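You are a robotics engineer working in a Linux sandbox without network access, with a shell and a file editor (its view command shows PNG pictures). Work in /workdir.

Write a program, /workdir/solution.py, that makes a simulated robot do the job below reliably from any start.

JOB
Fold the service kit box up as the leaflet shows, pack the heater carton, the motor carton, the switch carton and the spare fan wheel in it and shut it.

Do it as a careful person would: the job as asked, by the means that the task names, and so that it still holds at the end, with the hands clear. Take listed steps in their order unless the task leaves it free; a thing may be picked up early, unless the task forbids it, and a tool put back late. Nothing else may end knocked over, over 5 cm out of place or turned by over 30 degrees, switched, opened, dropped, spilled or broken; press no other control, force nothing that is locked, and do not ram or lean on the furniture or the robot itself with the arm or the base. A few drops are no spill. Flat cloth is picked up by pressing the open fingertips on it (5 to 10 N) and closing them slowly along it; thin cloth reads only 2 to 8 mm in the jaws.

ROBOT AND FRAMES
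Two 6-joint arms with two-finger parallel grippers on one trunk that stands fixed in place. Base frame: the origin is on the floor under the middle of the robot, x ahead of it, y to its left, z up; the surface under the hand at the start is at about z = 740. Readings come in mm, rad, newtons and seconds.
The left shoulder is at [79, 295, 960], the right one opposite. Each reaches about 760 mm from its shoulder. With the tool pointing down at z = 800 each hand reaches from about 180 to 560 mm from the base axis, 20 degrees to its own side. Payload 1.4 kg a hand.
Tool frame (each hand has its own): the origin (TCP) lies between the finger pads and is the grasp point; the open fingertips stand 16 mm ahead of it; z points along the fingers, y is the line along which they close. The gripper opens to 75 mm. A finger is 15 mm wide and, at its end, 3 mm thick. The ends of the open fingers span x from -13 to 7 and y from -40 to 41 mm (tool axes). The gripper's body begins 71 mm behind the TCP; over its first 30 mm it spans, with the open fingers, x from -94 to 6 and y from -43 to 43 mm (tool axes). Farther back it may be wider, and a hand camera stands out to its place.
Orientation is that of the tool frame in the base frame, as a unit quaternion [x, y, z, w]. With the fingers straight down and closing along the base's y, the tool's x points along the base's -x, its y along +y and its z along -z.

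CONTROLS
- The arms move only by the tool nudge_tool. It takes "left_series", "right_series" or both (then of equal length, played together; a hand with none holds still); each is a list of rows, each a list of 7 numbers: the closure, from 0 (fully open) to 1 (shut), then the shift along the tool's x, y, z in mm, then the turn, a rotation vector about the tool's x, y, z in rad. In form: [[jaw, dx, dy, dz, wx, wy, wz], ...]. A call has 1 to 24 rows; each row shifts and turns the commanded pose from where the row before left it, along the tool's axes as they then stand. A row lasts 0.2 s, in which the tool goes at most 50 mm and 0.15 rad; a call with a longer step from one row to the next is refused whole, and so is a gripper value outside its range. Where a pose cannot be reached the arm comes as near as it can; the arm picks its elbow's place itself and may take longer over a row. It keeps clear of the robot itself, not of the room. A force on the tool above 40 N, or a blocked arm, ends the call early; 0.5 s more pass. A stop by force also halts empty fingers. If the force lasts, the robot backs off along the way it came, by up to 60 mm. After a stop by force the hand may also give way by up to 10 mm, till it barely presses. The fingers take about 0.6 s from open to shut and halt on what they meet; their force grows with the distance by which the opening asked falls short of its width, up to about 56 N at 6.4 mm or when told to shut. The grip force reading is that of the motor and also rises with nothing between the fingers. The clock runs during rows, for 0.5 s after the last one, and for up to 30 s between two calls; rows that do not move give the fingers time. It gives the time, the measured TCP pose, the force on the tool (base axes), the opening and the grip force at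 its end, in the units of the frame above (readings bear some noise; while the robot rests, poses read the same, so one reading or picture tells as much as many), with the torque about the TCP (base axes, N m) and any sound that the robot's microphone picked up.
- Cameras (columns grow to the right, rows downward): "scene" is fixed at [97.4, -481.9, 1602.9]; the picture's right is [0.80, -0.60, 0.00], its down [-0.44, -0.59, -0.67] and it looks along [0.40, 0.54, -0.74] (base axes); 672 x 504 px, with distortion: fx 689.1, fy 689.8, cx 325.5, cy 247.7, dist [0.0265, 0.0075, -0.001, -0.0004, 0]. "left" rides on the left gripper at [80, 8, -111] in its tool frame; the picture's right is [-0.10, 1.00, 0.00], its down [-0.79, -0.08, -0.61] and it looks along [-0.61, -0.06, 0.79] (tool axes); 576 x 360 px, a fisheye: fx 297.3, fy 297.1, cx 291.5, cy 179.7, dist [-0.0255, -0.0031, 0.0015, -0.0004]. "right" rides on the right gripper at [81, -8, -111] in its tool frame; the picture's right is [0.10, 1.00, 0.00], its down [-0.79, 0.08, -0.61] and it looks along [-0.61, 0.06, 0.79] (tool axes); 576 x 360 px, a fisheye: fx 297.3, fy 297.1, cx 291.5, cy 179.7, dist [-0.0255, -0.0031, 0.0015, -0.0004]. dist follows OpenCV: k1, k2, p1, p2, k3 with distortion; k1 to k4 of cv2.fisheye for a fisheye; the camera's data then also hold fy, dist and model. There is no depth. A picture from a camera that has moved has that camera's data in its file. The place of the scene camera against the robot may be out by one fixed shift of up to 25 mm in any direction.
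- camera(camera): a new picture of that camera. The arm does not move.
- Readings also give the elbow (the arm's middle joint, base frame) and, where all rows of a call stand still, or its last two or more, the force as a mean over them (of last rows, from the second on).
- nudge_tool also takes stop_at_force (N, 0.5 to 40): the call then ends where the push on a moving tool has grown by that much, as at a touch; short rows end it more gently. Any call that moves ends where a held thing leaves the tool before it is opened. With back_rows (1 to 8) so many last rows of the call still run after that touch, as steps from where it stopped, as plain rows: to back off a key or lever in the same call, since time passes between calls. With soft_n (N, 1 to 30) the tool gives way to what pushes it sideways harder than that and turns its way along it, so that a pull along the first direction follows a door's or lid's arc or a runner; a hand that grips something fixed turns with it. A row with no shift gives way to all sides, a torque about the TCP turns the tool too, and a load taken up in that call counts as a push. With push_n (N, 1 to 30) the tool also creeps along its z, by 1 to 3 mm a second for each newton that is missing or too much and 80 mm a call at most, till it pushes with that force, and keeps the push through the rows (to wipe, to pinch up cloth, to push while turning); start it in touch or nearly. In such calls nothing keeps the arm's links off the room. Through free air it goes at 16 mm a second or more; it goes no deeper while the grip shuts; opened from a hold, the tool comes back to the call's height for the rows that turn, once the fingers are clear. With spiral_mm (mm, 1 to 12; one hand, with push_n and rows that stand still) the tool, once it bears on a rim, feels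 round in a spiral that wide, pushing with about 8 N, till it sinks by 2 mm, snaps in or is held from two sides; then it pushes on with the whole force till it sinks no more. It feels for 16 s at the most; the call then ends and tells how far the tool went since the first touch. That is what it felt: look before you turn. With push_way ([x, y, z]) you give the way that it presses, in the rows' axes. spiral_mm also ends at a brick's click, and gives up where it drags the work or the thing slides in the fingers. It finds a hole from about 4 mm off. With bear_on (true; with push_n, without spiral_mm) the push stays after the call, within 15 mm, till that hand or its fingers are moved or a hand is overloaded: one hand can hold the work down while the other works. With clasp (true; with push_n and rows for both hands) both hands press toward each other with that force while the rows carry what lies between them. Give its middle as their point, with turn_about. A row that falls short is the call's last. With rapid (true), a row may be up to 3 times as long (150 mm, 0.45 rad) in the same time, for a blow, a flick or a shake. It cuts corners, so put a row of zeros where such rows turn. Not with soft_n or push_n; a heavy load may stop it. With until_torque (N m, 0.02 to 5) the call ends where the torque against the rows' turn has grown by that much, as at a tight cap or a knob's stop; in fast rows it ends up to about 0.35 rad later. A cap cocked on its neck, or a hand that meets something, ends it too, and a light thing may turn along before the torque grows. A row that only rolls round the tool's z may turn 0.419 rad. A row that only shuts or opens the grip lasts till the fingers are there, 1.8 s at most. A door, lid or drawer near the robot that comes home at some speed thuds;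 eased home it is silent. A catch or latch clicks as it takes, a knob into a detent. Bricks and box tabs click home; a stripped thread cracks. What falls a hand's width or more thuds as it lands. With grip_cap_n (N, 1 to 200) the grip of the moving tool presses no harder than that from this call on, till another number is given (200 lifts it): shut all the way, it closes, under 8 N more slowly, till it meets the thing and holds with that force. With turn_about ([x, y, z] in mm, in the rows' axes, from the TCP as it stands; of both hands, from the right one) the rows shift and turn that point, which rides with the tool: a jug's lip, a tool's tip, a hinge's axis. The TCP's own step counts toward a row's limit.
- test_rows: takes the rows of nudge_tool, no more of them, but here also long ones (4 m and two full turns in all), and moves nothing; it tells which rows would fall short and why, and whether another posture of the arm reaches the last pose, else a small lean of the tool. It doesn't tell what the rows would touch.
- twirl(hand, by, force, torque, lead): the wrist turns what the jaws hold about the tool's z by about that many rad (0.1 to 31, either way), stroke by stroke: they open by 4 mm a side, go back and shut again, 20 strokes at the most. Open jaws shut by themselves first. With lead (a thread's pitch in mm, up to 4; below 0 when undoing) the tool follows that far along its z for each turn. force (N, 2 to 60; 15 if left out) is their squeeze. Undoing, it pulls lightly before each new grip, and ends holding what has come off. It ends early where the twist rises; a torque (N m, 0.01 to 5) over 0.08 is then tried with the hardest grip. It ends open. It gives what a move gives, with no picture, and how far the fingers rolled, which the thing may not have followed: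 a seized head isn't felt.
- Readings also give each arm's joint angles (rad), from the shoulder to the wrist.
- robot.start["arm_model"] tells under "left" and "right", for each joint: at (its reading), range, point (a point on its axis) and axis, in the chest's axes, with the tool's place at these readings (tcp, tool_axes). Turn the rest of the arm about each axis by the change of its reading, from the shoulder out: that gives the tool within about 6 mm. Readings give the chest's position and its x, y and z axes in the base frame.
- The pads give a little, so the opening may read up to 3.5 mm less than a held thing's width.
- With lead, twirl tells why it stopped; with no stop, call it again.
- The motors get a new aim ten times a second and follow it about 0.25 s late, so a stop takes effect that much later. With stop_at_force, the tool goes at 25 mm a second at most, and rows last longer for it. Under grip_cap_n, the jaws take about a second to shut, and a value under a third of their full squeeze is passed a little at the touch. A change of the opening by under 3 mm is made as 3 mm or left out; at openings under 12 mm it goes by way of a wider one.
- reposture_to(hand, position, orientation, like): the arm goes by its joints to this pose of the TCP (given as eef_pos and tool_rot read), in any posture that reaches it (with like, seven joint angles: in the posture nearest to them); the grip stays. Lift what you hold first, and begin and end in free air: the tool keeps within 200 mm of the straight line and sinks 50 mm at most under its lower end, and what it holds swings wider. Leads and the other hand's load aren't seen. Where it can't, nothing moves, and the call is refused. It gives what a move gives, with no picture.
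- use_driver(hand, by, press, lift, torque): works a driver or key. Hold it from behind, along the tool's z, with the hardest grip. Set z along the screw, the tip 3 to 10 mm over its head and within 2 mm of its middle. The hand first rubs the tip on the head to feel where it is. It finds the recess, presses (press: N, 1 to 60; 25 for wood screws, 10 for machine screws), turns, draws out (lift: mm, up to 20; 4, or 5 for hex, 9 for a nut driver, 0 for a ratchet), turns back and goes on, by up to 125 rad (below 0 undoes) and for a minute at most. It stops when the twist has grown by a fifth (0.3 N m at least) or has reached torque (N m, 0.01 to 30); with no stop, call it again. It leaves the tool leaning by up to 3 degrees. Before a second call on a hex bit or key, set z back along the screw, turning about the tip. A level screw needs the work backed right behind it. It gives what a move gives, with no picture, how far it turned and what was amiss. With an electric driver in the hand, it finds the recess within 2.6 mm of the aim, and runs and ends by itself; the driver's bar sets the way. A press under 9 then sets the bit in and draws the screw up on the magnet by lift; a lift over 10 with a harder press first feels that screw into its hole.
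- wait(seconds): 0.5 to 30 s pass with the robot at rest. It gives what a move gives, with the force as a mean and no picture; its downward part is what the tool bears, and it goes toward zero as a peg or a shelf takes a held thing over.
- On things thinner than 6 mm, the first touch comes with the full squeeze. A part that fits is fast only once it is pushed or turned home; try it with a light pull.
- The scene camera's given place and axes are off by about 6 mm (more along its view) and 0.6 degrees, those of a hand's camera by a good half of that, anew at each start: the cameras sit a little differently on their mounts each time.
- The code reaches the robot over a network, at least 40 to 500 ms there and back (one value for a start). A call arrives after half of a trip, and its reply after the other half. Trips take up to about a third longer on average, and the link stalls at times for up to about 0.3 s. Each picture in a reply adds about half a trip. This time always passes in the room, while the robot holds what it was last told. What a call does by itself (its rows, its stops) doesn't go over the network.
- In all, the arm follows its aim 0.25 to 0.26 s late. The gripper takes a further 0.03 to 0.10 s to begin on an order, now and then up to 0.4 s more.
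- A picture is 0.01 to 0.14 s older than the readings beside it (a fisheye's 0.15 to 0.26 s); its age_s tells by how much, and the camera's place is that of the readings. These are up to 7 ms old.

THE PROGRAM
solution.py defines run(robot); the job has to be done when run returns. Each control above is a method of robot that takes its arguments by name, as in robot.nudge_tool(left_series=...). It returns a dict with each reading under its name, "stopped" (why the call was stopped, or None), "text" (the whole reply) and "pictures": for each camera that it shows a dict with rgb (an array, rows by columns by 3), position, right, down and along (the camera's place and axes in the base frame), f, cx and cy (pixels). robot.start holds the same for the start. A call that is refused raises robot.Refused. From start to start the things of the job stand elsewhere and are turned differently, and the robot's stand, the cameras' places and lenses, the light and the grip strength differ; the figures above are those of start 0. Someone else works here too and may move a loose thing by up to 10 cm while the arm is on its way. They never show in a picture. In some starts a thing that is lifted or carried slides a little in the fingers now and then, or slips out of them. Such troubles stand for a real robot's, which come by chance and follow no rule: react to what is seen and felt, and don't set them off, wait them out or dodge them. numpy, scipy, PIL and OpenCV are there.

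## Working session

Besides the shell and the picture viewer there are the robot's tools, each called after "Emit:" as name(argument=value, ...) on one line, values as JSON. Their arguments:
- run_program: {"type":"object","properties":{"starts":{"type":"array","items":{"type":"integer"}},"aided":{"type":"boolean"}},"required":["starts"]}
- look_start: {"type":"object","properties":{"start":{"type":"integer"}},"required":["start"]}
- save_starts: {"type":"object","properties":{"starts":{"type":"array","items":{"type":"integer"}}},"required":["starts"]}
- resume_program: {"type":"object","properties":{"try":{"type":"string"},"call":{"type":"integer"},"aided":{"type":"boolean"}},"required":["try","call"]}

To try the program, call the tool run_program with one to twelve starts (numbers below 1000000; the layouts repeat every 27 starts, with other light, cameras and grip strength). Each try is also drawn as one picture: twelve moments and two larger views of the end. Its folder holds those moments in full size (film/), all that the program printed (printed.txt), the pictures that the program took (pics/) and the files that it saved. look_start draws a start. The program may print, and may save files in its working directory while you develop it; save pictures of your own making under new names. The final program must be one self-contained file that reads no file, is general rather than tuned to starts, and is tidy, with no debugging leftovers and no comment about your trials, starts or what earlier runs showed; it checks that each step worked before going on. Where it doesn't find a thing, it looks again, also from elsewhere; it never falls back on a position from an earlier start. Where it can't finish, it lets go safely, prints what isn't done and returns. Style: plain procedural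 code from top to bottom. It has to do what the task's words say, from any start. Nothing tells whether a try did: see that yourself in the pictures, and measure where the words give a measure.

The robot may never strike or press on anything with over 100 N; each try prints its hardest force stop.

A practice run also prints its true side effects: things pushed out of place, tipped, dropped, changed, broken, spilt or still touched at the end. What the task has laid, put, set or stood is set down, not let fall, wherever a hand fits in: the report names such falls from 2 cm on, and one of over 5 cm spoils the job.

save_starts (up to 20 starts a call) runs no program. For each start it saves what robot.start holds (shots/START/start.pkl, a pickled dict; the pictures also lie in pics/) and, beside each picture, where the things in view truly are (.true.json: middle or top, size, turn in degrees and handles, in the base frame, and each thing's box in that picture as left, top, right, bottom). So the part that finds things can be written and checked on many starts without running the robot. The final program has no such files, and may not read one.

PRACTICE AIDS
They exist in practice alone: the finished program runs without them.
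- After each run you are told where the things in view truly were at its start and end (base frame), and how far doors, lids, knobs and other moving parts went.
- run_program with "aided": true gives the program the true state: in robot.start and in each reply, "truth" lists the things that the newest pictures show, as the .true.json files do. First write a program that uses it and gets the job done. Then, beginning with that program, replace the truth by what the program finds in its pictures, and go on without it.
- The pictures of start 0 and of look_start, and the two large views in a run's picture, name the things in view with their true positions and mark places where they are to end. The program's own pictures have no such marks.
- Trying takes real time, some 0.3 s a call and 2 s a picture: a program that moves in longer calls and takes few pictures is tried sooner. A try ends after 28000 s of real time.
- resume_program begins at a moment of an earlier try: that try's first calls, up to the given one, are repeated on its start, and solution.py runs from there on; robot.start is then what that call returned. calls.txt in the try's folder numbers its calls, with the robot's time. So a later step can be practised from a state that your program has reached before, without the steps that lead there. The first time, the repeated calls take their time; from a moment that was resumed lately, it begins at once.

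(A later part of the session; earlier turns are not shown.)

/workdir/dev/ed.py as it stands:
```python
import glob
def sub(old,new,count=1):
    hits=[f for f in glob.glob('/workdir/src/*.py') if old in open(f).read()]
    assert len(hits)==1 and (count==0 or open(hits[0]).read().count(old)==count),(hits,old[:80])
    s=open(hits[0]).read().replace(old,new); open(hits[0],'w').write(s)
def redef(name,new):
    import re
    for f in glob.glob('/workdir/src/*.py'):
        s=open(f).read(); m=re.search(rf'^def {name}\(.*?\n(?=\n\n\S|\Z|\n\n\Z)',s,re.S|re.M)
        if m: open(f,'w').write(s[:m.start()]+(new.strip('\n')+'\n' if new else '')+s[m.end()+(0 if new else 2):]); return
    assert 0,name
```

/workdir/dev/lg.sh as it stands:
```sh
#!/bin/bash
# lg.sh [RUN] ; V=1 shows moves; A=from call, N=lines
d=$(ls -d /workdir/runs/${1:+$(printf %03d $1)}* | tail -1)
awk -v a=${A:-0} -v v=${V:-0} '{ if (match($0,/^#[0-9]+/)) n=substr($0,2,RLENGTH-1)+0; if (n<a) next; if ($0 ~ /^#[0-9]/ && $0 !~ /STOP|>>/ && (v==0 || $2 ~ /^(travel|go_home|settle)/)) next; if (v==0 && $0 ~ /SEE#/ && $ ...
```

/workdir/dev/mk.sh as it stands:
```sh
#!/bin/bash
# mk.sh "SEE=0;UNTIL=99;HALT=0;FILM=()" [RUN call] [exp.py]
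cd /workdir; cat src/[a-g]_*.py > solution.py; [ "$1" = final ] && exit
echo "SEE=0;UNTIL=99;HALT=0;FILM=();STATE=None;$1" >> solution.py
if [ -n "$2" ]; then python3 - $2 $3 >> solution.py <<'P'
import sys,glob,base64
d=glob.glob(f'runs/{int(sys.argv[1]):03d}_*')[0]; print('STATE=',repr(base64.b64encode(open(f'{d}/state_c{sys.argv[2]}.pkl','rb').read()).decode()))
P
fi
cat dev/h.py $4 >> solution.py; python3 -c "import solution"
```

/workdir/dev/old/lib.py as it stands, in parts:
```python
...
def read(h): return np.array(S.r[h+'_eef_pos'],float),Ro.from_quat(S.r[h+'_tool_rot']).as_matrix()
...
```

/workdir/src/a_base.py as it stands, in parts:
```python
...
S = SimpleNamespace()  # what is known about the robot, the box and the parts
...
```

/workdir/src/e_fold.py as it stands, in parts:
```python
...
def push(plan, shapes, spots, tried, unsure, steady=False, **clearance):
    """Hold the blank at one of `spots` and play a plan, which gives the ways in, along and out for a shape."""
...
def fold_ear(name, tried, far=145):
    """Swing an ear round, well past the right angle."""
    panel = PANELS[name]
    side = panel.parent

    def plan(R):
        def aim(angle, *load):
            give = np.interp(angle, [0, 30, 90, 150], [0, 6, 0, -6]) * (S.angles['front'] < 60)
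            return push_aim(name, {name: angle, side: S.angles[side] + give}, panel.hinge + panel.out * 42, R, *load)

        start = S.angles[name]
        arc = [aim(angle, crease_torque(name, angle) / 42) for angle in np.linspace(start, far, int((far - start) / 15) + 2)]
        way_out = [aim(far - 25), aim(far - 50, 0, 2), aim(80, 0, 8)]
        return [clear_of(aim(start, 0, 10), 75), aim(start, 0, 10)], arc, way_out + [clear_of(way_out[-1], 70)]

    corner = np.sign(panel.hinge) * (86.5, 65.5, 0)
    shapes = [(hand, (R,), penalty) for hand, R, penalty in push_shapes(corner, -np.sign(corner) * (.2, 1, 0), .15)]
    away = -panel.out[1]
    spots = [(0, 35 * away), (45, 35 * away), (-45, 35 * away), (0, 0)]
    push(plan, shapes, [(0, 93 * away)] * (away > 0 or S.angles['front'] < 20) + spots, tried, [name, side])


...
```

```bash
cd /workdir && cat src/f_pack.py
```

```text
# ---------------------------------------------------------------- moving the parts

def grips(name):
    """Ways to take a part: height of the TCP over its foot and tool axes in its frame, width, penalty."""
    length, width, height = PARTS[name].size
    for heading in range(0, 360, 30 if length == width else 180 if length > 60 else 90):
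        lengthwise = heading % 180 == 90
        for pitch in range(-60, 61, 15):
            R = turn(UP, heading) @ turn(EY, pitch) @ frame(-UP, EX)
            lowest = min((R @ [x, 0, TIP])[2] for x in (-7, 5))
            yield (max(.35 * height - 2, 4) - lowest, R), length if lengthwise else width, abs(pitch) / 300 + .03 * lengthwise


def grip_aim(pose, grip, width):
    R = turn(UP, pose[3]) @ grip[1]
    return Aim(pose[:3] + UP * grip[0] + TIP * R[:, 2], R, min(75, width))


def carry_options(name, goals, packing=False):
    """`goals` are poses with a penalty each. In the box there is room for the fingers only along its y."""
    pose, candidates = S.parts[name], []
    for hand, (grip, width, penalty) in itertools.product(HANDS, grips(name)):
        take = grip_aim(pose, grip, width + 30)
        if freedom(hand, take) > 0 and card_gap(hand_points(*take[:3])) > 0:
            for goal, cost in goals:
                put = grip_aim(goal, grip, width + (6 if packing else 20))
                if not packing or abs(to_box(put).R[1, 1]) > .9:
                    candidates.append((hand, [clear_of(take, 40, 35), take, clear_of(put, 80), put], penalty + cost,
                                       (grip, width, goal)))
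    return ranked(candidates, list(PARTS) * packing + [name, 'floor'], gap=1 if packing else None)


def set_down(hand):
    """Lower what the hand carries until it rests on what is below, and let go."""
    here, held = actual(hand), S.carried[1]
    S.carried = None
    if opening(hand) > 10:
        drop = (here.p + held @ here.R.T)[:, 2].min() - TABLE
        go(hand, [clear_of(here, -drop)], step=6)
        set_jaws(hand, opening(hand) + 10)


def carry(name, option, packing=False):
    hand, (grip, width, goal) = option.hand, option.shape

    def check_grip():
        if abs(opening(hand) - width + 1.5) > 6:
            raise Trouble(f'the {name} is not in the fingers')

    travel(hand, option.aims[0])
    take, lead = option.aims[1], 0
    for up, back, allowed in ((18, 14, 20), (0, 0, 8)):
        if not see_part(name, [snap(hand)]):
            raise Trouble(f'the {name} is no longer there')
        planned, take = take, grip_aim(S.parts[name], grip, width + 30)
        if np.linalg.norm(take.p - planned.p) > allowed or freedom(hand, take) < 0:
            raise Trouble(f'the {name} has been moved')
        lead = follow(hand, [clear_of(take, up, back)], lead, step=10)
    set_jaws(hand, 0, 6, grip_cap_n=12)
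    check_grip()
    S.carried = hand, (part_points(name, S.parts.pop(name)) - take.p) @ take.R
    go(hand, [clear_of(take, 25, 10, 0)], step=10)
    travel(hand, clear_of(grip_aim(goal, grip, 0), 62 if packing else 25, width=None), step=20)
    check_grip()
    put = grip_aim(goal, grip, 0)
    trace(hand, [clear_of(put, height) for height in (45, 15, 0)[not packing:]], step=8)
    check_grip()
    S.carried, S.parts[name] = None, goal
    set_jaws(hand, width + (6 if packing else 20))
    go(hand, [clear_of(S.aim[hand], 10, 15), clear_of(S.aim[hand], 55, 25)], step=10)
    if not see_part(name, [snap(hand)]):
        del S.parts[name]
    finish(hand)


def gap_to_blank(points):
    """Distance on the table from all that the flat blank covers on its way to the working place."""
    way = offset_to(work_pose(FOLDING))
    gaps = []
    for share in np.linspace(0, 1, 6):
        origin, axes = box_frame(S.pose + way * share)
        gaps += [outside(((points - origin) @ axes)[:, :2], panel.outline).min() for panel in PANELS.values()]
    return min(gaps)


def park(name, tried):
    """Set a part down on a free piece of the table beside the box, where it is easy to take again."""
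    goals = []
    for x, y, heading in itertools.product(range(380, 601, 55), range(-450, 451, 50), range(0, 180, 45)):
        goal = np.array([x, y, TABLE, heading])
        points = part_points(name, goal)
        if abs(y) > 200 and table_is_free(points) and part_gap(points, [name]) > 38 and gap_to_blank(points) > 55:
            cost = np.linalg.norm(goal[:2] - S.parts[name][:2]) / 3000 + abs(wrap(heading, 180)) / 900 + abs(x - 470) / 1500
            goals += [(goal, cost), (goal + (0, 0, 0, 180), cost)]
    carry(name, choose(carry_options(name, sorted(goals, key=lambda goal: goal[1])[:80]), tried // 2))


def clear_table():
    for name in PARTS:
        def move_away(tried):
            find_part(name)
            park(name, tried)

        insist(f'move the {name} out of the way',
               lambda: name in S.parts and gap_to_blank(part_points(name, S.parts[name])) > 40, move_away)


def is_packed(name):
    """Whether a part lies on the floor of the tray, clear of where the wings and the flap come down."""
    if name not in S.parts:
        return False
    origin, axes = box_frame()
    x, y, _ = ((part_points(name, S.parts[name]) - origin) @ axes).T
    slack = 6 * (PARTS[name].size[0] == PARTS[name].size[1])
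    return abs(x).max() < 77 + slack and -48 - slack < y.min() and y.max() < 62 + slack


def pack(name, tried):
    find_part(name)
    x, y, heading = PARTS[name].place
    step = 30 if PARTS[name].size[0] == PARTS[name].size[1] else 180
    goals = [(np.r_[in_box([x, y, CARD], np.eye(3)).p, S.pose[2] - 90 + heading + more], 0) for more in range(0, 360, step)]
    options = carry_options(name, goals, packing=True)
    if options and options[0].score > -.1:
        carry(name, choose(options), packing=True)
    else:
        park(name, tried)


# ---------------------------------------------------------------- shutting the lid

def leaning(lean, side):
    """Fingers down, closing along the box's y, and leaning toward the lid."""
    return turn(EX, lean) @ turn(EY, side) @ frame(-UP, EX)


def fork_aim(side, width):
    """Open fingers astride the front wall: they keep the tray from sliding and tipping."""
    return in_box([0, -64.5, 38], leaning(30, side), width)


def horn_aim(side, y, height, push=0):
    """Shut fingers as a shoehorn that bends the flap in and leads it past the front wall."""
    R = leaning(24, side)
    p = np.array([0, y - 2.5, height - (SHUT_FINGERS @ R[2]).min()])
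    return in_box(p, R, 0, EY * push if push else None, p + [0, -3, 18])


def flap_aim(R0, back, lid, flap, width):
    axes, shift = folded(bent({'back': back, 'lid': lid, 'flap': flap}))['flap']
    return in_box(shift + axes @ [0, 268, CARD / 2], axes @ turn(EX, -90) @ R0, width)


def lid_aim(side, back, lid, lean, reach=50, load=1, more=0, gap=0, stop=0):
    """One fingertip on the lid, `reach` from its crease; the other finger behind the back wall."""
    R, across = leaning(-lean, side), turn(EX, -lean) @ EY
    push = load * (380 * np.radians(lid - .6 * max(0, lid - 25) + 7) + more) / reach + .01
    p, _, _, force, _ = to_box(push_aim('lid', {'back': back, 'lid': lid}, (0, 118 + reach), R, push, gap,
                                        one_finger(R, across)))
    behind = np.array([0, sin(back), -cos(back)])
    width = np.clip((2.5 - (p - PANELS['back'].hinge) @ behind) / (across @ behind), 45, 72)
    return in_box(p + across * width / 2, R, width, force - EY * stop, p + across * width * stop / (push + stop))


def lift_lid(tried):
    """Lift the lid by its flap, so that it stays off the table and a finger gets under it."""
    def plan(R0):
        start = flap_aim(R0, S.angles['back'], S.angles['lid'], S.angles['flap'] + 5, 40)
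        return [clear_of(start, back=60), start, flap_aim(R0, 52, 16, 40, 3)]

    _, hand, aims, R0 = choose(ranked((S.lid_hand, plan(R0), abs(lean) / 200, R0) for lean in range(-24, 25, 8)
                                      for R0 in (upright('flap', lean, 1), upright('flap', lean, -1))), tried // 2)
    travel(hand, aims[0])
    look(hand, ['flap'])
    go(hand, plan(R0)[:2], step=12)
    set_jaws(hand, 0, 5, grip_cap_n=40)
    if not 1 < opening(hand) < 8:
        raise Trouble('the flap is not between the fingers')
    go(hand, [flap_aim(R0, *angles, 0) for angles in ((15, 4, 58), (30, 9, 52), (42, 13, 46), (52, 16, 40))],
       step=12, spin=.1)
    free = flap_aim(R0, 18, 7, 52, 34)
    go(hand, [flap_aim(R0, 38, 12, 50, 0), free._replace(width=0), free, free, clear_of(free, back=60)], step=12, spin=.1)
    S.angles.update(back=20, lid=5)
    look(hand, ['back', 'flap'])


# Back wall, lid, lean of the hand and its reach along the lid, on the way over the tray.
LID_WAY = ((32, 11, 50, 105), (48, 16, 48, 85), (54, 19, 44, 50), (66, 24, 42, 50), (78, 31, 40, 50),
           (87, 40, 40, 50), (89, 52, 38, 50), (89, 61, 36, 50))
# Place and push of the shoehorn, and the lid's angle, as the flap goes in.
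TUCK_WAY = ((-72, 70, 1, 65), (-60, 70, 3, 65), (-50, 70, 5, 65), (-49, 68, 5.5, 66), (-49, 57, 5.5, 73), (-49, 46, 5, 79))


def swing_lid_over(tried):
    """Get a finger under the lid and swing it over until its flap hangs above the front wall."""
    def plan(side):
        back, lid = S.angles['back'], S.angles['lid']
        way = [lid_aim(side, max(back, angles[0]), max(lid, angles[1]), *angles[2:])
               for angles in LID_WAY if angles[0] > back + 5]
        touch = lid_aim(side, back, lid, np.interp(back + lid, [40, 90], [52, 44]),
                        np.interp(back + lid, [40, 90], [112, 70]), load=0)
        start = Aim(touch.p + box_frame()[1] @ EY * 40, touch.R, touch.width)
        return [clear_of(start, 110), start, touch] + way

    _, hand, aims, side = choose(ranked((S.lid_hand, plan(side), abs(side) / 200, side)
                                        for side in (-20, -10, 0, 10, 20)), tried // 2)
    travel(hand, aims[0])
    go(hand, aims[1:2], step=12, grip_cap_n=200)
    go(hand, aims[2:5], step=8)
    for aim in aims[5:]:
        go(hand, [aim] * 2, step=8)
    S.angles.update(back=88, lid=61)
    return side


def shut_lid(tried):
    front, back = other(S.lid_hand), S.lid_hand
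    _, _, aims, side = choose(ranked(
        (front, [clear_of(fork_aim(side, 45), back=70), fork_aim(side, 45), horn_aim(side, -125, 80),
                 horn_aim(side, -49, 46, 5)], abs(side) / 200, side) for side in (-20, -10, 0, 10, 20)))
    travel(front, aims[0])
    look(front)
    go(front, [fork_aim(side, 45)], step=10)
    trace(front, [fork_aim(side, 21)] * 2, step=8)
    if S.angles['back'] + S.angles['lid'] < 18:
        lift_lid(tried)
    lid_side = swing_lid_over(tried)
    go(front, [clear_of(S.aim[front], width=30), clear_of(S.aim[front], back=25, width=30), horn_aim(side, -125, 80)], step=8)
    look(front, ['lid', 'flap'])
    go(back, [lid_aim(lid_side, 88, 65, 34)] * 2, step=8)
    look(front, ['lid'])
    lead = follow(front, [horn_aim(side, -100, 70)], gain=.7, step=8)
    for y, height, push, lid in TUCK_WAY:
        horn = horn_aim(side, y, height, push)
        move({front: [horn._replace(p=horn.p + lead)] * 2,
              back: [lid_aim(lid_side, 88, lid, 34, more=12 * (lid - 65), stop=push / 3)] * 2}, step=6)
        lead = lead + .6 * (horn.p - actual(front).p)
    move({front: [horn_aim(side, -54, 48, 2), horn_aim(side, -62, 62), horn_aim(side, -110, 80)],
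          back: [lid_aim(lid_side, 88, 80, 32, more=200)] * 3}, step=6)
    go(back, [lid_aim(lid_side, 89, 88, 28, more=200)] * 3, step=6)
    away = lid_aim(lid_side, 89, 90, 28, load=0, gap=30)
    go(back, [lid_aim(lid_side, 89, 90, 28, load=0), away, clear_of(away, 60)], step=6)
    S.angles.update(back=88, lid=90, flap=86)
    go_home(back)
    review(['back', 'lid'])


def is_shut():
    return S.angles['back'] > 80 and S.angles['back'] + S.angles['lid'] > 172
```

```bash
cd /workdir && python3 - <<'E'
exec(open('/workdir/dev/ed.py').read())
sub("""    push(plan, shapes, [(0, 93 * away)] * (away > 0 or S.angles['front'] < 20) + spots, tried, [name, side])""",
"""    if away > 0 or S.angles['front'] < 20:
        spots.insert(0, (0, 93 * away))
    push(plan, shapes, spots, tried, [name, side])""")
E
dev/mk.sh "SEE=1" 91 263; tail -3 runs/091_start5/calls.txt; head -3 runs/091_start5/calls.txt; sed -n 260,266p runs/091_start5/calls.txt | cut -c1-100
```

```text
261 485.9 s reposture_to
262 486.0 s camera
263 486.1 s camera
1 2.4 s nudge_tool
2 3.6 s nudge_tool
3 4.4 s reposture_to
260 485.1 s nudge_tool
261 485.9 s reposture_to
262 486.0 s camera
263 486.1 s camera
```

Emit:
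resume_program(try="091_start5", call=263, aided=true)

```text
start 5: the program ran to its end; ended at 1093 s after 307 calls; force stops 0; side effects: none; picture: runs/092_start5/film.png
truly, at the start (base frame, mm): service kit box middle [423.0, 6.0, 741.0], turned 172.0 degrees; heater carton middle [442.0, 275.0, 753.0], turned 2.0 degrees; service kit box inside top [422.0, 4.0, 743.0], turned 172.0 degrees; motor carton middle [692.0, 149.0, 753.0], turned -20.0 degrees; switch carton middle [465.0, -357.0, 751.0], turned -180.0 degrees; spare fan wheel middle [513.0, -282.0, 748.0], turned -163.0 degrees; service kit box right side middle [312.0, 20.0, 741.0], turned to 0.0 degrees (shut 90.0, open 0.0); service kit box right front ear middle [325.0, 114.0, 741.0], turned to -0.0 degrees (shut 90.0, open 0.0); service kit box right lid wing middle [299.0, -165.0, 741.0], turned to 0.0 degrees (shut 90.0, open 0.0); service kit box right back ear middle [300.0, -72.0, 741.0], turned to 0.0 degrees (shut 90.0, open 0.0); service kit box lid middle [399.0, -175.0, 741.0], turned to -0.0 degrees (shut 90.0, open 0.0); service kit box back wall middle [410.0, -87.0, 741.0], turned to -0.0 degrees (shut 90.0, open 0.0); service kit box front wall middle [435.0, 99.0, 741.0], turned to -0.0 degrees (shut 90.0, open 0.0); service kit box wall top middle [439.0, 126.0, 741.0], turned to -0.0 degrees (shut 90.0, open 0.0); service kit box lid flap middle [388.0, -258.0, 741.0], turned to 0.0 degrees (shut 90.0, open 0.0); service kit box inner wall middle [442.0, 153.0, 741.0], turned to -0.0 degrees (shut 90.0, open 0.0)
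truly, at the end (base frame, mm): service kit box middle [388.0, 29.0, 742.0], turned -169.0 degrees; heater carton middle [491.0, 350.0, 753.0], turned 1.0 degrees; service kit box inside top [389.0, 28.0, 743.0], turned -169.0 degrees; motor carton middle [692.0, 149.0, 753.0], turned -20.0 degrees; switch carton middle [465.0, -357.0, 751.0], turned -180.0 degrees; spare fan wheel middle [546.0, -332.0, 748.0], turned -165.0 degrees; service kit box inner wall middle [365.0, 145.0, 779.0], turned to 72.3 degrees (shut 90.0, open 0.0); service kit box right lid wing middle [326.0, -172.0, 742.0], turned to 0.1 degrees (shut 90.0, open 0.0); service kit box lid flap middle [440.0, -232.0, 741.0], turned to 0.0 degrees (shut 90.0, open 0.0); service kit box wall top middle [365.0, 147.0, 754.0], turned to 16.8 degrees (shut 90.0, open 0.0); service kit box lid middle [424.0, -150.0, 742.0], turned to -0.0 degrees (shut 90.0, open 0.0); service kit box front wall middle [370.0, 121.0, 747.0], turned to 12.4 degrees (shut 90.0, open 0.0); service kit box right front ear middle [310.0, 88.0, 773.0], turned to 76.7 degrees (shut 90.0, open 0.0); service kit box left front ear middle [436.0, 108.0, 771.0], turned to 84.9 degrees (shut 90.0, open 0.0); service kit box right back ear middle [336.0, -52.0, 773.0], turned to 81.2 degrees (shut 90.0, open 0.0); service kit box back wall middle [406.0, -63.0, 742.0], turned to 0.0 degrees (shut 90.0, open 0.0)
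truly, parts that move: service kit box right side turns from 90 (shut) to 0 (open) degrees: 0 at the start, 0 to 140.4 on the way, 73.9 at the end; service kit box right front ear turns from 90 (shut) to 0 (open) degrees: -0 at the start, -7.5 to 153.5 on the way, 76.7 at the end; service kit box right lid wing turns from 90 (shut) to 0 (open) degrees: 0 at the start, 0 to 0.1 on the way, 0.1 at the end; service kit box right back ear turns from 90 (shut) to 0 (open) degrees: 0 at the start, -7.6 to 154.1 on the way, 81.2 at the end; service kit box lid turns from 90 (shut) to 0 (open) degrees: -0 at the start, -0.3 to 0.1 on the way, -0 at the end; service kit box back wall turns from 90 (shut) to 0 (open) degrees: -0 at the start, -3.3 to 4.8 on the way, 0 at the end; service kit box front wall turns from 90 (shut) to 0 (open) degrees: -0 at the start, -4.3 to 95.5 on the way, 12.4 at the end; service kit box wall top turns from 90 (shut) to 0 (open) degrees: -0 at the start, -0.4 to 59.7 on the way, 16.8 at the end
```

```bash
cd /workdir && N=70 dev/lg.sh
```

```text
##### step 4 fold the ears (call 263) t=486
=== fold the near front ear try 0 (call 263, step 4)
   OPT push:1202<fold_ear left 0.24  z0,0,-100 x61,79,0 35 hold 0,93
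   SEE#269 look:821<push 403,43,-82  err [-7.4, 1.7, -1.5]  BAD
   SEE#287 review:830<finish 403,43,-82 NS=67 NFE=82 err [-3.7, 0.8, 0.2] 
=== fold the far front ear try 0 (call 287, step 4)
   OPT push:1202<fold_ear left 0.30  z0,0,-100 x36,93,0 44 hold 0,93
   SEE#311 review:830<finish 403,43,-82 FS=66 FFE=85 err [-3.6, 0.8, 0.1] 
=== fold the near side try 0 (call 311, step 4)
   OPT push:1202<nudge_side left 0.30  z0,0,-100 x71,70,0 72 hold 0,93
   SEE#330 review:830<finish 403,43,-82 NS=79 err [-3.1, 0.7, -0.1] 
=== fold the far side try 0 (call 330, step 4)
   OPT push:1202<nudge_side left 0.24  z-18,11,-98 x94,32,-13 53 hold 0,93
   SEE#349 review:830<finish 403,43,-82 FS=79 err [-3.5, 1.3, 0.1] 
##### step 5 fold the front wall (call 349) t=650
=== lock the front wall try 0 (call 349, step 5)
   OPT roll_front_wall:1357<logged left 0.20  z28,68,-68 x96,-19,19 1 hold 0,45
   SEE#355 look:821<roll_front_wall 403,43,-82  err [-4.7, -0.9, 0.0]  BAD
   SEE#403 review:830<finish 400,44,-81 front=54 top=33 inner=40 err [-2.4, 1.7, -0.1] front=131/54 top=-0/33 NFE=114/82 FFE=104/85 BAD
=== lock the front wall try 1 (call 403, step 5)
   OPT roll_front_wall:1357<logged left 0.20  z28,68,-68 x96,-19,19 1 hold 0,45
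   SEE#409 look:821<roll_front_wall 400,44,-81  err [-4.0, -0.4, 0.3]  BAD
#424 roll_front_wall:1375<logged l:69,-108,42 e11,-43,25 F-2,0,1 o7 g0 | front=10 top=40 FS=84 STOP stopped in row 5 (left hand): the held thing left 
#428 roll_front_wall:1375<logged l:67,-110,29 e9,-45,12 F-2,1,0 o9 g0 | front=2 top=20 inner=75 FS=80 FFE=77 STOP stopped in row 1 (left hand): the he
#432 roll_front_wall:1375<logged l:67,-111,27 e9,-46,10 F2,-1,2 o9 g0 | top=19 inner=79 FS=81 FFE=81 FBE=78 STOP stopped in row 1 (left hand): the hel
#436 roll_front_wall:1375<logged l:70,-110,29 e12,-45,12 F-3,1,2 o8 g0 | top=19 inner=79 FS=81 FFE=82 FBE=80 STOP stopped in row 3 (left hand): the he
#440 roll_front_wall:1375<logged l:72,-111,32 e14,-46,15 F-3,1,1 o12 g1 | top=16 inner=75 FS=79 FFE=82 STOP stopped in row 2 (left hand): the held thi
#444 roll_front_wall:1375<logged l:75,-106,30 e17,-41,13 F-6,2,2 o8 g2 | top=17 inner=78 FS=82 FFE=79 STOP stopped in row 1 (left hand): the held thin
#448 roll_front_wall:1375<logged l:78,-104,36 e20,-39,19 F-3,2,3 o12 g0 | front=2 top=15 inner=76 FS=81 FFE=84 STOP stopped in row 3 (left hand): the 
#454 roll_front_wall:1375<logged l:79,-101,34 e21,-36,17 F-5,2,3 o8 g0 | top=16 inner=84 FS=82 FFE=83 STOP stopped in row 2 (left hand): the held thin
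   SEE#469 review:830<finish 388,25,-78 front=24 top=17 inner=66 NS=70 NFE=77 err [-2.2, 0.5, -0.0] front=38/24 top=33/17 inner=24/66 NFE=104/77 FFE=9
=== lock the front wall try 2 (call 469, step 5)
   OPT roll_front_wall:1357<logged left 0.20  z28,68,-68 x96,-19,19 1 hold 0,45
   SEE#475 look:821<roll_front_wall 388,25,-78  err [-6.0, 2.5, 0.4]  BAD
   SEE#519 review:830<finish 389,27,-78 front=12 inner=70 NS=73 err [-3.7, 0.6, -0.5] 
=== lock the front wall try 3 (call 519, step 5)
   OPT roll_front_wall:1357<logged left 0.20  z28,68,-68 x96,-19,19 1 hold 0,45
   SEE#525 look:821<roll_front_wall 389,27,-78  err [-5.0, -0.6, -0.1]  BAD
   SEE#569 review:830<finish 389,28,-79  err [-2.8, 1.3, 0.1] 
##### FAILED GiveUp('lock the front wall')
```

```bash
cd /workdir && V=1 A=355 N=50 W=175 dev/lg.sh 92
```

```text
#356 roll_front_wall:1360<logged l:59,-180,4 e1,-1,1 F1,0,1
#357 roll_front_wall:1361<logged l:58,-164,3 e0,-2,0 F0,-1,-1
#358 roll_front_wall:1361<logged l:57,-141,38 e-1,-2,-2 F-3,-2,-3 | front=12 top=7 inner=42
#359 roll_front_wall:1361<logged l:57,-117,57 e-1,-4,-3 F-6,-5,-2 | front=28 top=12 inner=55
#360 roll_front_wall:1361<logged l:61,-91,67 e2,-2,-5 F0,-3,1 | front=62 top=8 inner=42
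#361 roll_front_wall:1361<logged l:59,-75,68 e2,-3,-4 F3,-2,2 o14 g0 | front=78 NS=77 NFE=86
#362 roll_front_wall:1361<logged l:58,-68,60 e2,0,0 F5,-3,3 o46 g1 | front=88 inner=45 NFE=89 FFE=89
#363 roll_front_wall:1361<logged l:58,-58,58 e2,0,0 F1,-3,4 o37 g0 | front=93 top=12 inner=53 NFE=105 FFE=106
#364 roll_front_wall:1361<logged l:58,-56,55 e2,-3,3 F-5,-1,4 o41 g0 | front=95 top=15 inner=64 NFE=117 FS=77 FFE=118
#365 roll_front_wall:1363<logged l:58,-58,52 e0,-6,7 F1,-4,15 o44 g0 | inner=69 NFE=118
#366 roll_front_wall:1363<logged l:57,-57,52 e-1,-4,9 F1,-4,24 o41 g0 | top=17 FFE=120
#367 roll_front_wall:1363<logged l:58,-55,53 e0,-1,14 F-1,-3,26 o38 g0 | FS=79
#368 roll_front_wall:1363<logged l:57,-53,52 e-1,3,20 F-1,-2,29 o33 g0 | top=20 NS=80 NFE=120
#369 roll_front_wall:1363<logged l:60,-55,47 e2,1,16 F0,-2,33 o33 g0
#370 roll_front_wall:1366<logged l:60,-60,56 e2,1,34 F-1,-2,20 | top=23 inner=60 FFE=116
#371 roll_front_wall:1369<logged l:61,-64,58 e3,1,36 F-1,-2,12 o13 g0 | top=25 inner=62 NFE=117
#372 roll_front_wall:1372<logged l:63,-65,56 e5,0,39 F-6,-2,24 o13 g0
#373 roll_front_wall:1372<logged l:67,-65,52 e9,0,35 F-13,-3,33 o13 g0 | top=34 inner=52
#374 roll_front_wall:1375<logged l:67,-62,51 e9,3,34 F-14,-2,33 o8 g2 | top=37 inner=50 NFE=118 FFE=118
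#375 roll_front_wall:1376<logged l:67,-64,51 e9,1,34 F-15,-3,32 o14 g0 | top=40 inner=47 FS=80
#376 roll_front_wall:1375<logged l:67,-61,51 e9,4,34 F-12,-2,32 o7 g2 | top=42 inner=45
#377 roll_front_wall:1376<logged l:67,-64,51 e9,1,34 F-13,-2,33 o14 g0 | top=45 inner=42 NS=81
#378 roll_front_wall:1375<logged l:67,-62,50 e9,3,33 F-13,-3,32 o9 g1 | front=94
#379 roll_front_wall:1376<logged l:68,-64,50 e10,1,33 F-13,-4,32 o13 g0 | top=48 inner=39 FFE=120
#380 roll_front_wall:1375<logged l:68,-62,50 e10,3,33 F-14,-3,32 o9 g1 | FS=82
#381 roll_front_wall:1376<logged l:68,-64,50 e10,1,33 F-12,-3,32 o12 g0 | top=51 inner=37 NFE=120
#382 roll_front_wall:1375<logged l:68,-62,50 e10,3,33 F-14,-2,31 o8 g3 | NS=83
#383 roll_front_wall:1376<logged l:69,-64,50 e11,1,33 F-14,-3,31 o13 g0 | top=53
#384 roll_front_wall:1375<logged l:68,-62,50 e10,3,33 F-13,-2,31 o8 g3
#385 roll_front_wall:1376<logged l:69,-64,50 e11,1,33 F-12,-3,31 o13 g0 | top=55 inner=35 FS=84
#386 roll_front_wall:1375<logged l:69,-62,50 e11,3,33 F-16,-2,31 o9 g2
#387 roll_front_wall:1376<logged l:70,-63,50 e12,2,33 F-11,-4,32 o13 g0
#388 roll_front_wall:1375<logged l:70,-61,50 e12,4,33 F-13,-3,32 o9 g5 | top=57 NS=85
#389 roll_front_wall:1376<logged l:70,-63,49 e12,2,32 F-12,-4,32 o12 g0 | inner=34
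#390 roll_front_wall:1375<logged l:70,-61,50 e12,4,33 F-12,-3,31 o9 g9
#391 roll_front_wall:1376<logged l:71,-63,50 e13,2,33 F-14,-3,31 o12 g0 | top=59
#392 roll_front_wall:1375<logged l:71,-61,50 e13,4,33 F-14,-2,32 o9 g10 | front=92
#393 roll_front_wall:1376<logged l:71,-63,50 e13,2,33 F-14,-3,31 o13 g0 | FS=86
#394 roll_front_wall:1381<logged l:52,-65,97 e3,0,-4 F-3,1,-2 o30 g0 | front=54 top=33 inner=40 NS=79 NFE=82 FS=79 FFE=85
#398 finish:1043<roll_front_wall r:1,45,77 e1,0,-3 F0,1,-1
   SEE#403 review:830<finish 400,44,-81 front=54 top=33 inner=40 err [-2.4, 1.7, -0.1] front=131/54 top=-0/33 NFE=114/82 FFE=104/85 BAD
=== lock the front wall try 1 (call 403, step 5)
#406 with_hold:1033<with_hold r:-1,45,20 e-1,0,2 F3,1,2
#407 with_hold:1034<with_hold r:2,47,3 e2,2,-3 F1,2,20
   OPT roll_front_wall:1357<logged left 0.20  z28,68,-68 x96,-19,19 1 hold 0,45
   SEE#409 look:821<roll_front_wall 400,44,-81  err [-4.0, -0.4, 0.3]  BAD
#410 roll_front_wall:1360<logged l:56,-158,33 e-2,-1,0 F1,0,1
#411 roll_front_wall:1361<logged l:57,-141,32 e-1,-2,-1 F0,0,1
#412 roll_front_wall:1361<logged l:58,-108,44 e-1,6,-2 F-1,0,-1
#413 roll_front_wall:1361<logged l:56,-113,62 e-2,7,2 F-2,0,-2
```

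```bash
cd /workdir; ls dev/old; grep -l "click" runs/0[5-8]*/log.txt runs/0[5-8]*/printed.txt 2>/dev/null | head -30
```

```text
box.py
cam.py
e1.py
e2.py
e_probe.py
e_scoop1.py
geo.py
kin.py
lib.py
mot.py
ops.py
p2.py
p3.py
p4.py
p5.py
p6.py
plan.py
t1.py
t10.py
t2.py
t3.py
t4.py
t5.py
t6.py
t7.py
t8.py
t9.py
vis0.py
runs/050_start5/log.txt
```

```bash
cd /workdir && for r in 046 048 049; do echo "== $r"; ls runs/${r}_*; wc -l runs/${r}_*/log.txt; done; cut -c1-190 runs/049_*/log.txt | head -60
```

```text
== 046
calls.txt
film
film.png
log.txt
pics
printed.txt
solution.py
state_front.pkl
47 runs/046_start5/log.txt
== 048
calls.txt
film
film.png
log.txt
pics
printed.txt
solution.py
38 runs/048_start5/log.txt
== 049
calls.txt
film
film.png
log.txt
pics
printed.txt
solution.py
state_flap.pkl
state_front.pkl
state_wingL.pkl
state_wingR.pkl
208 runs/049_start5/log.txt
#296 heel l:[53,-67,21] e[-5,-2,4] F[2,-3,17] o12 g4 | 407 30 741 y-169 t0 iwl=118 wt=56
#297  l:[53,-67,21] e[-5,-2,4] F[2,-3,17] o12 g4 |  
#298 heel l:[54,-68,17] e[-3,-3,0] F[0,0,27] o12 g3 |  iwl=106 fwl=90 wt=70 rs=88 ls=88
#299  l:[54,-68,17] e[-3,-3,0] F[0,0,27] o12 g3 |  
#300 pump l:[55,-69,17] e[-3,-3,0] F[-2,0,27] o10 g24 |  iwl=109
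#301  l:[55,-69,17] e[-3,-3,0] F[-2,0,27] o10 g24 |  iwl=110
#302 pump l:[55,-69,16] e[-3,-4,-1] F[2,-1,27] o13 g0 |  iwl=96 wt=84 rs=89 ls=89
      >> heard: click, click
#303  l:[55,-69,16] e[-3,-4,-1] F[2,-1,27] o13 g0 |  
      >> heard: click, click
#304 grip l:[53,-67,19] e[-4,-2,-3] F[0,-1,0] o9 g41 |  iwl=94 wt=87
#305  l:[53,-67,19] e[-4,-2,-3] F[0,-1,0] o9 g41 |  
#306 up l:[54,-67,20] e[-4,-2,-3] F[1,-1,0] o9 g41 | 407 30 742 y-169 t0 rbe=78
#307 home l:[54,-67,20] e[-4,-2,-3] F[1,-1,1] o9 g41 | 407 29 742 y-169 t0 
#309 carry l:[44,-147,19] e[1,2,-1] F[-1,1,0] o9 g42 | 392 101 742 y-177 t0 
#310 up l:[45,-149,96] e[3,0,-4] F[-1,1,0] o30 g0 | 392 96 742 y-177 t0 wt=85
#311 home l:[51,-315,173] e[1,1,-1] F[-3,1,0] o75 g0 |  
#312  l:[51,-315,173] e[1,1,-1] F[-3,1,0] o75 g0 |  
   DUMP front 312
wingR right ((82, 196), -12, -1, 36)
#313 over r:[100,196,75] e[-1,0,0] F[2,4,1] o57 g0 |  
  stroke 0 36
#315 down r:[103,198,2] e[1,2,-1] F[-1,0,21] o57 g0 |  
#316 close r:[107,199,1] e[5,2,-2] F[2,-1,21] o38 g10 | 391 96 742 y-177 t0 
#317 tilt r:[103,196,15] e[5,0,-1] F[1,1,15] o33 g0 | 391 96 742 y-178 t0 rlw=1
#318  r:[103,196,15] e[5,0,-1] F[1,1,15] o33 g0 |  
#319 ease r:[101,197,16] e[-2,1,-2] F[-3,-1,-1] o57 g0 | 393 97 742 y-176 t0 rlw=4
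#320  r:[106,196,16] e[-2,1,-2] F[-3,-1,-1] o57 g0 |  
  stroke 4 36
#321 down r:[104,197,1] e[1,1,-1] F[-1,-1,21] o57 g0 |  
#322 close r:[106,199,1] e[3,2,-2] F[0,-1,20] o39 g13 | 392 97 742 y-176 t0 
#323 tilt r:[101,197,16] e[3,1,0] F[3,1,17] o36 g13 |  rlw=43
#324  r:[101,197,16] e[3,1,0] F[3,1,17] o36 g13 |  
#325 ease r:[101,198,15] e[-1,1,-4] F[-2,-1,-1] o57 g0 |  rlw=17
#326  r:[100,198,15] e[-1,1,-4] F[-2,-1,-1] o57 g0 |  
  stroke 17 36
#327 down r:[103,199,1] e[1,2,-2] F[-3,0,21] o54 g0 |  
#328 close r:[103,198,1] e[3,2,-2] F[0,0,20] o42 g10 | 391 96 742 y-176 t0 
#329 tilt r:[99,197,15] e[0,1,-1] F[1,1,16] o36 g10 |  rlw=57
#330  r:[99,197,15] e[0,1,-1] F[1,1,16] o36 g10 |  
#331 ease r:[101,198,15] e[-1,2,-3] F[-3,-1,-2] o57 g0 |  rlw=25
#332  r:[100,197,15] e[-1,2,-3] F[-3,-1,-2] o57 g0 |  
  stroke 25 36
#333 down r:[102,200,1] e[1,3,-2] F[-2,-2,19] o54 g0 |  
#334 close r:[103,199,1] e[4,3,-2] F[4,0,20] o39 g11 | 390 95 742 y-176 t0 
#335 tilt r:[99,197,15] e[1,1,-1] F[1,2,16] o33 g11 |  rlw=66
#336  r:[99,197,15] e[1,1,-1] F[1,2,16] o33 g11 |  
#337 ease r:[101,199,15] e[-1,2,-3] F[-2,-2,-1] o57 g0 | 391 94 742 y-176 t0 rlw=32
#338  r:[101,197,15] e[-1,2,-3] F[-2,-2,-1] o57 g0 |  
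  stroke 32 36
#339 down r:[101,199,1] e[1,3,-2] F[-2,0,21] o50 g0 |  
#340 close r:[96,201,1] e[-2,5,-2] F[1,0,16] o26 g3 | 389 93 742 y-177 t0 rlw=57
#341 tilt r:[86,198,5] e[-6,2,-6] F[0,0,17] o3 g18 | 387 94 742 y-176 t0 rlw=119
#342  r:[86,198,5] e[-6,2,-6] F[0,0,17] o3 g18 |  
#343 ease r:[97,200,15] e[-1,4,-3] F[2,1,0] o48 g0 | 388 94 742 y-175 t0 rlw=64
#344  r:[98,198,15] e[-1,4,-3] F[2,1,0] o48 g0 |  
#345 up r:[98,198,79] e[0,4,-5] F[1,1,-1] o48 g0 |  
   pair 0.23 0.27 right [[-0.7, 0.8, 0.0], [0.0, 0.0, -1.0]] 0.25 (array([ 0, 30,  3]), (10, -20, 0), 20) 63.0
#346 home r:[126,415,171] e[-1,0,-3] F[0,0,-1] o75 g0 |  
#347 over l:[1,27,79] e[1,-3,0] F[4,-2,0] o0 g44 r:[126,416,171] e[-1,0,-3] F[0,0,0] o75 g0 |  
```

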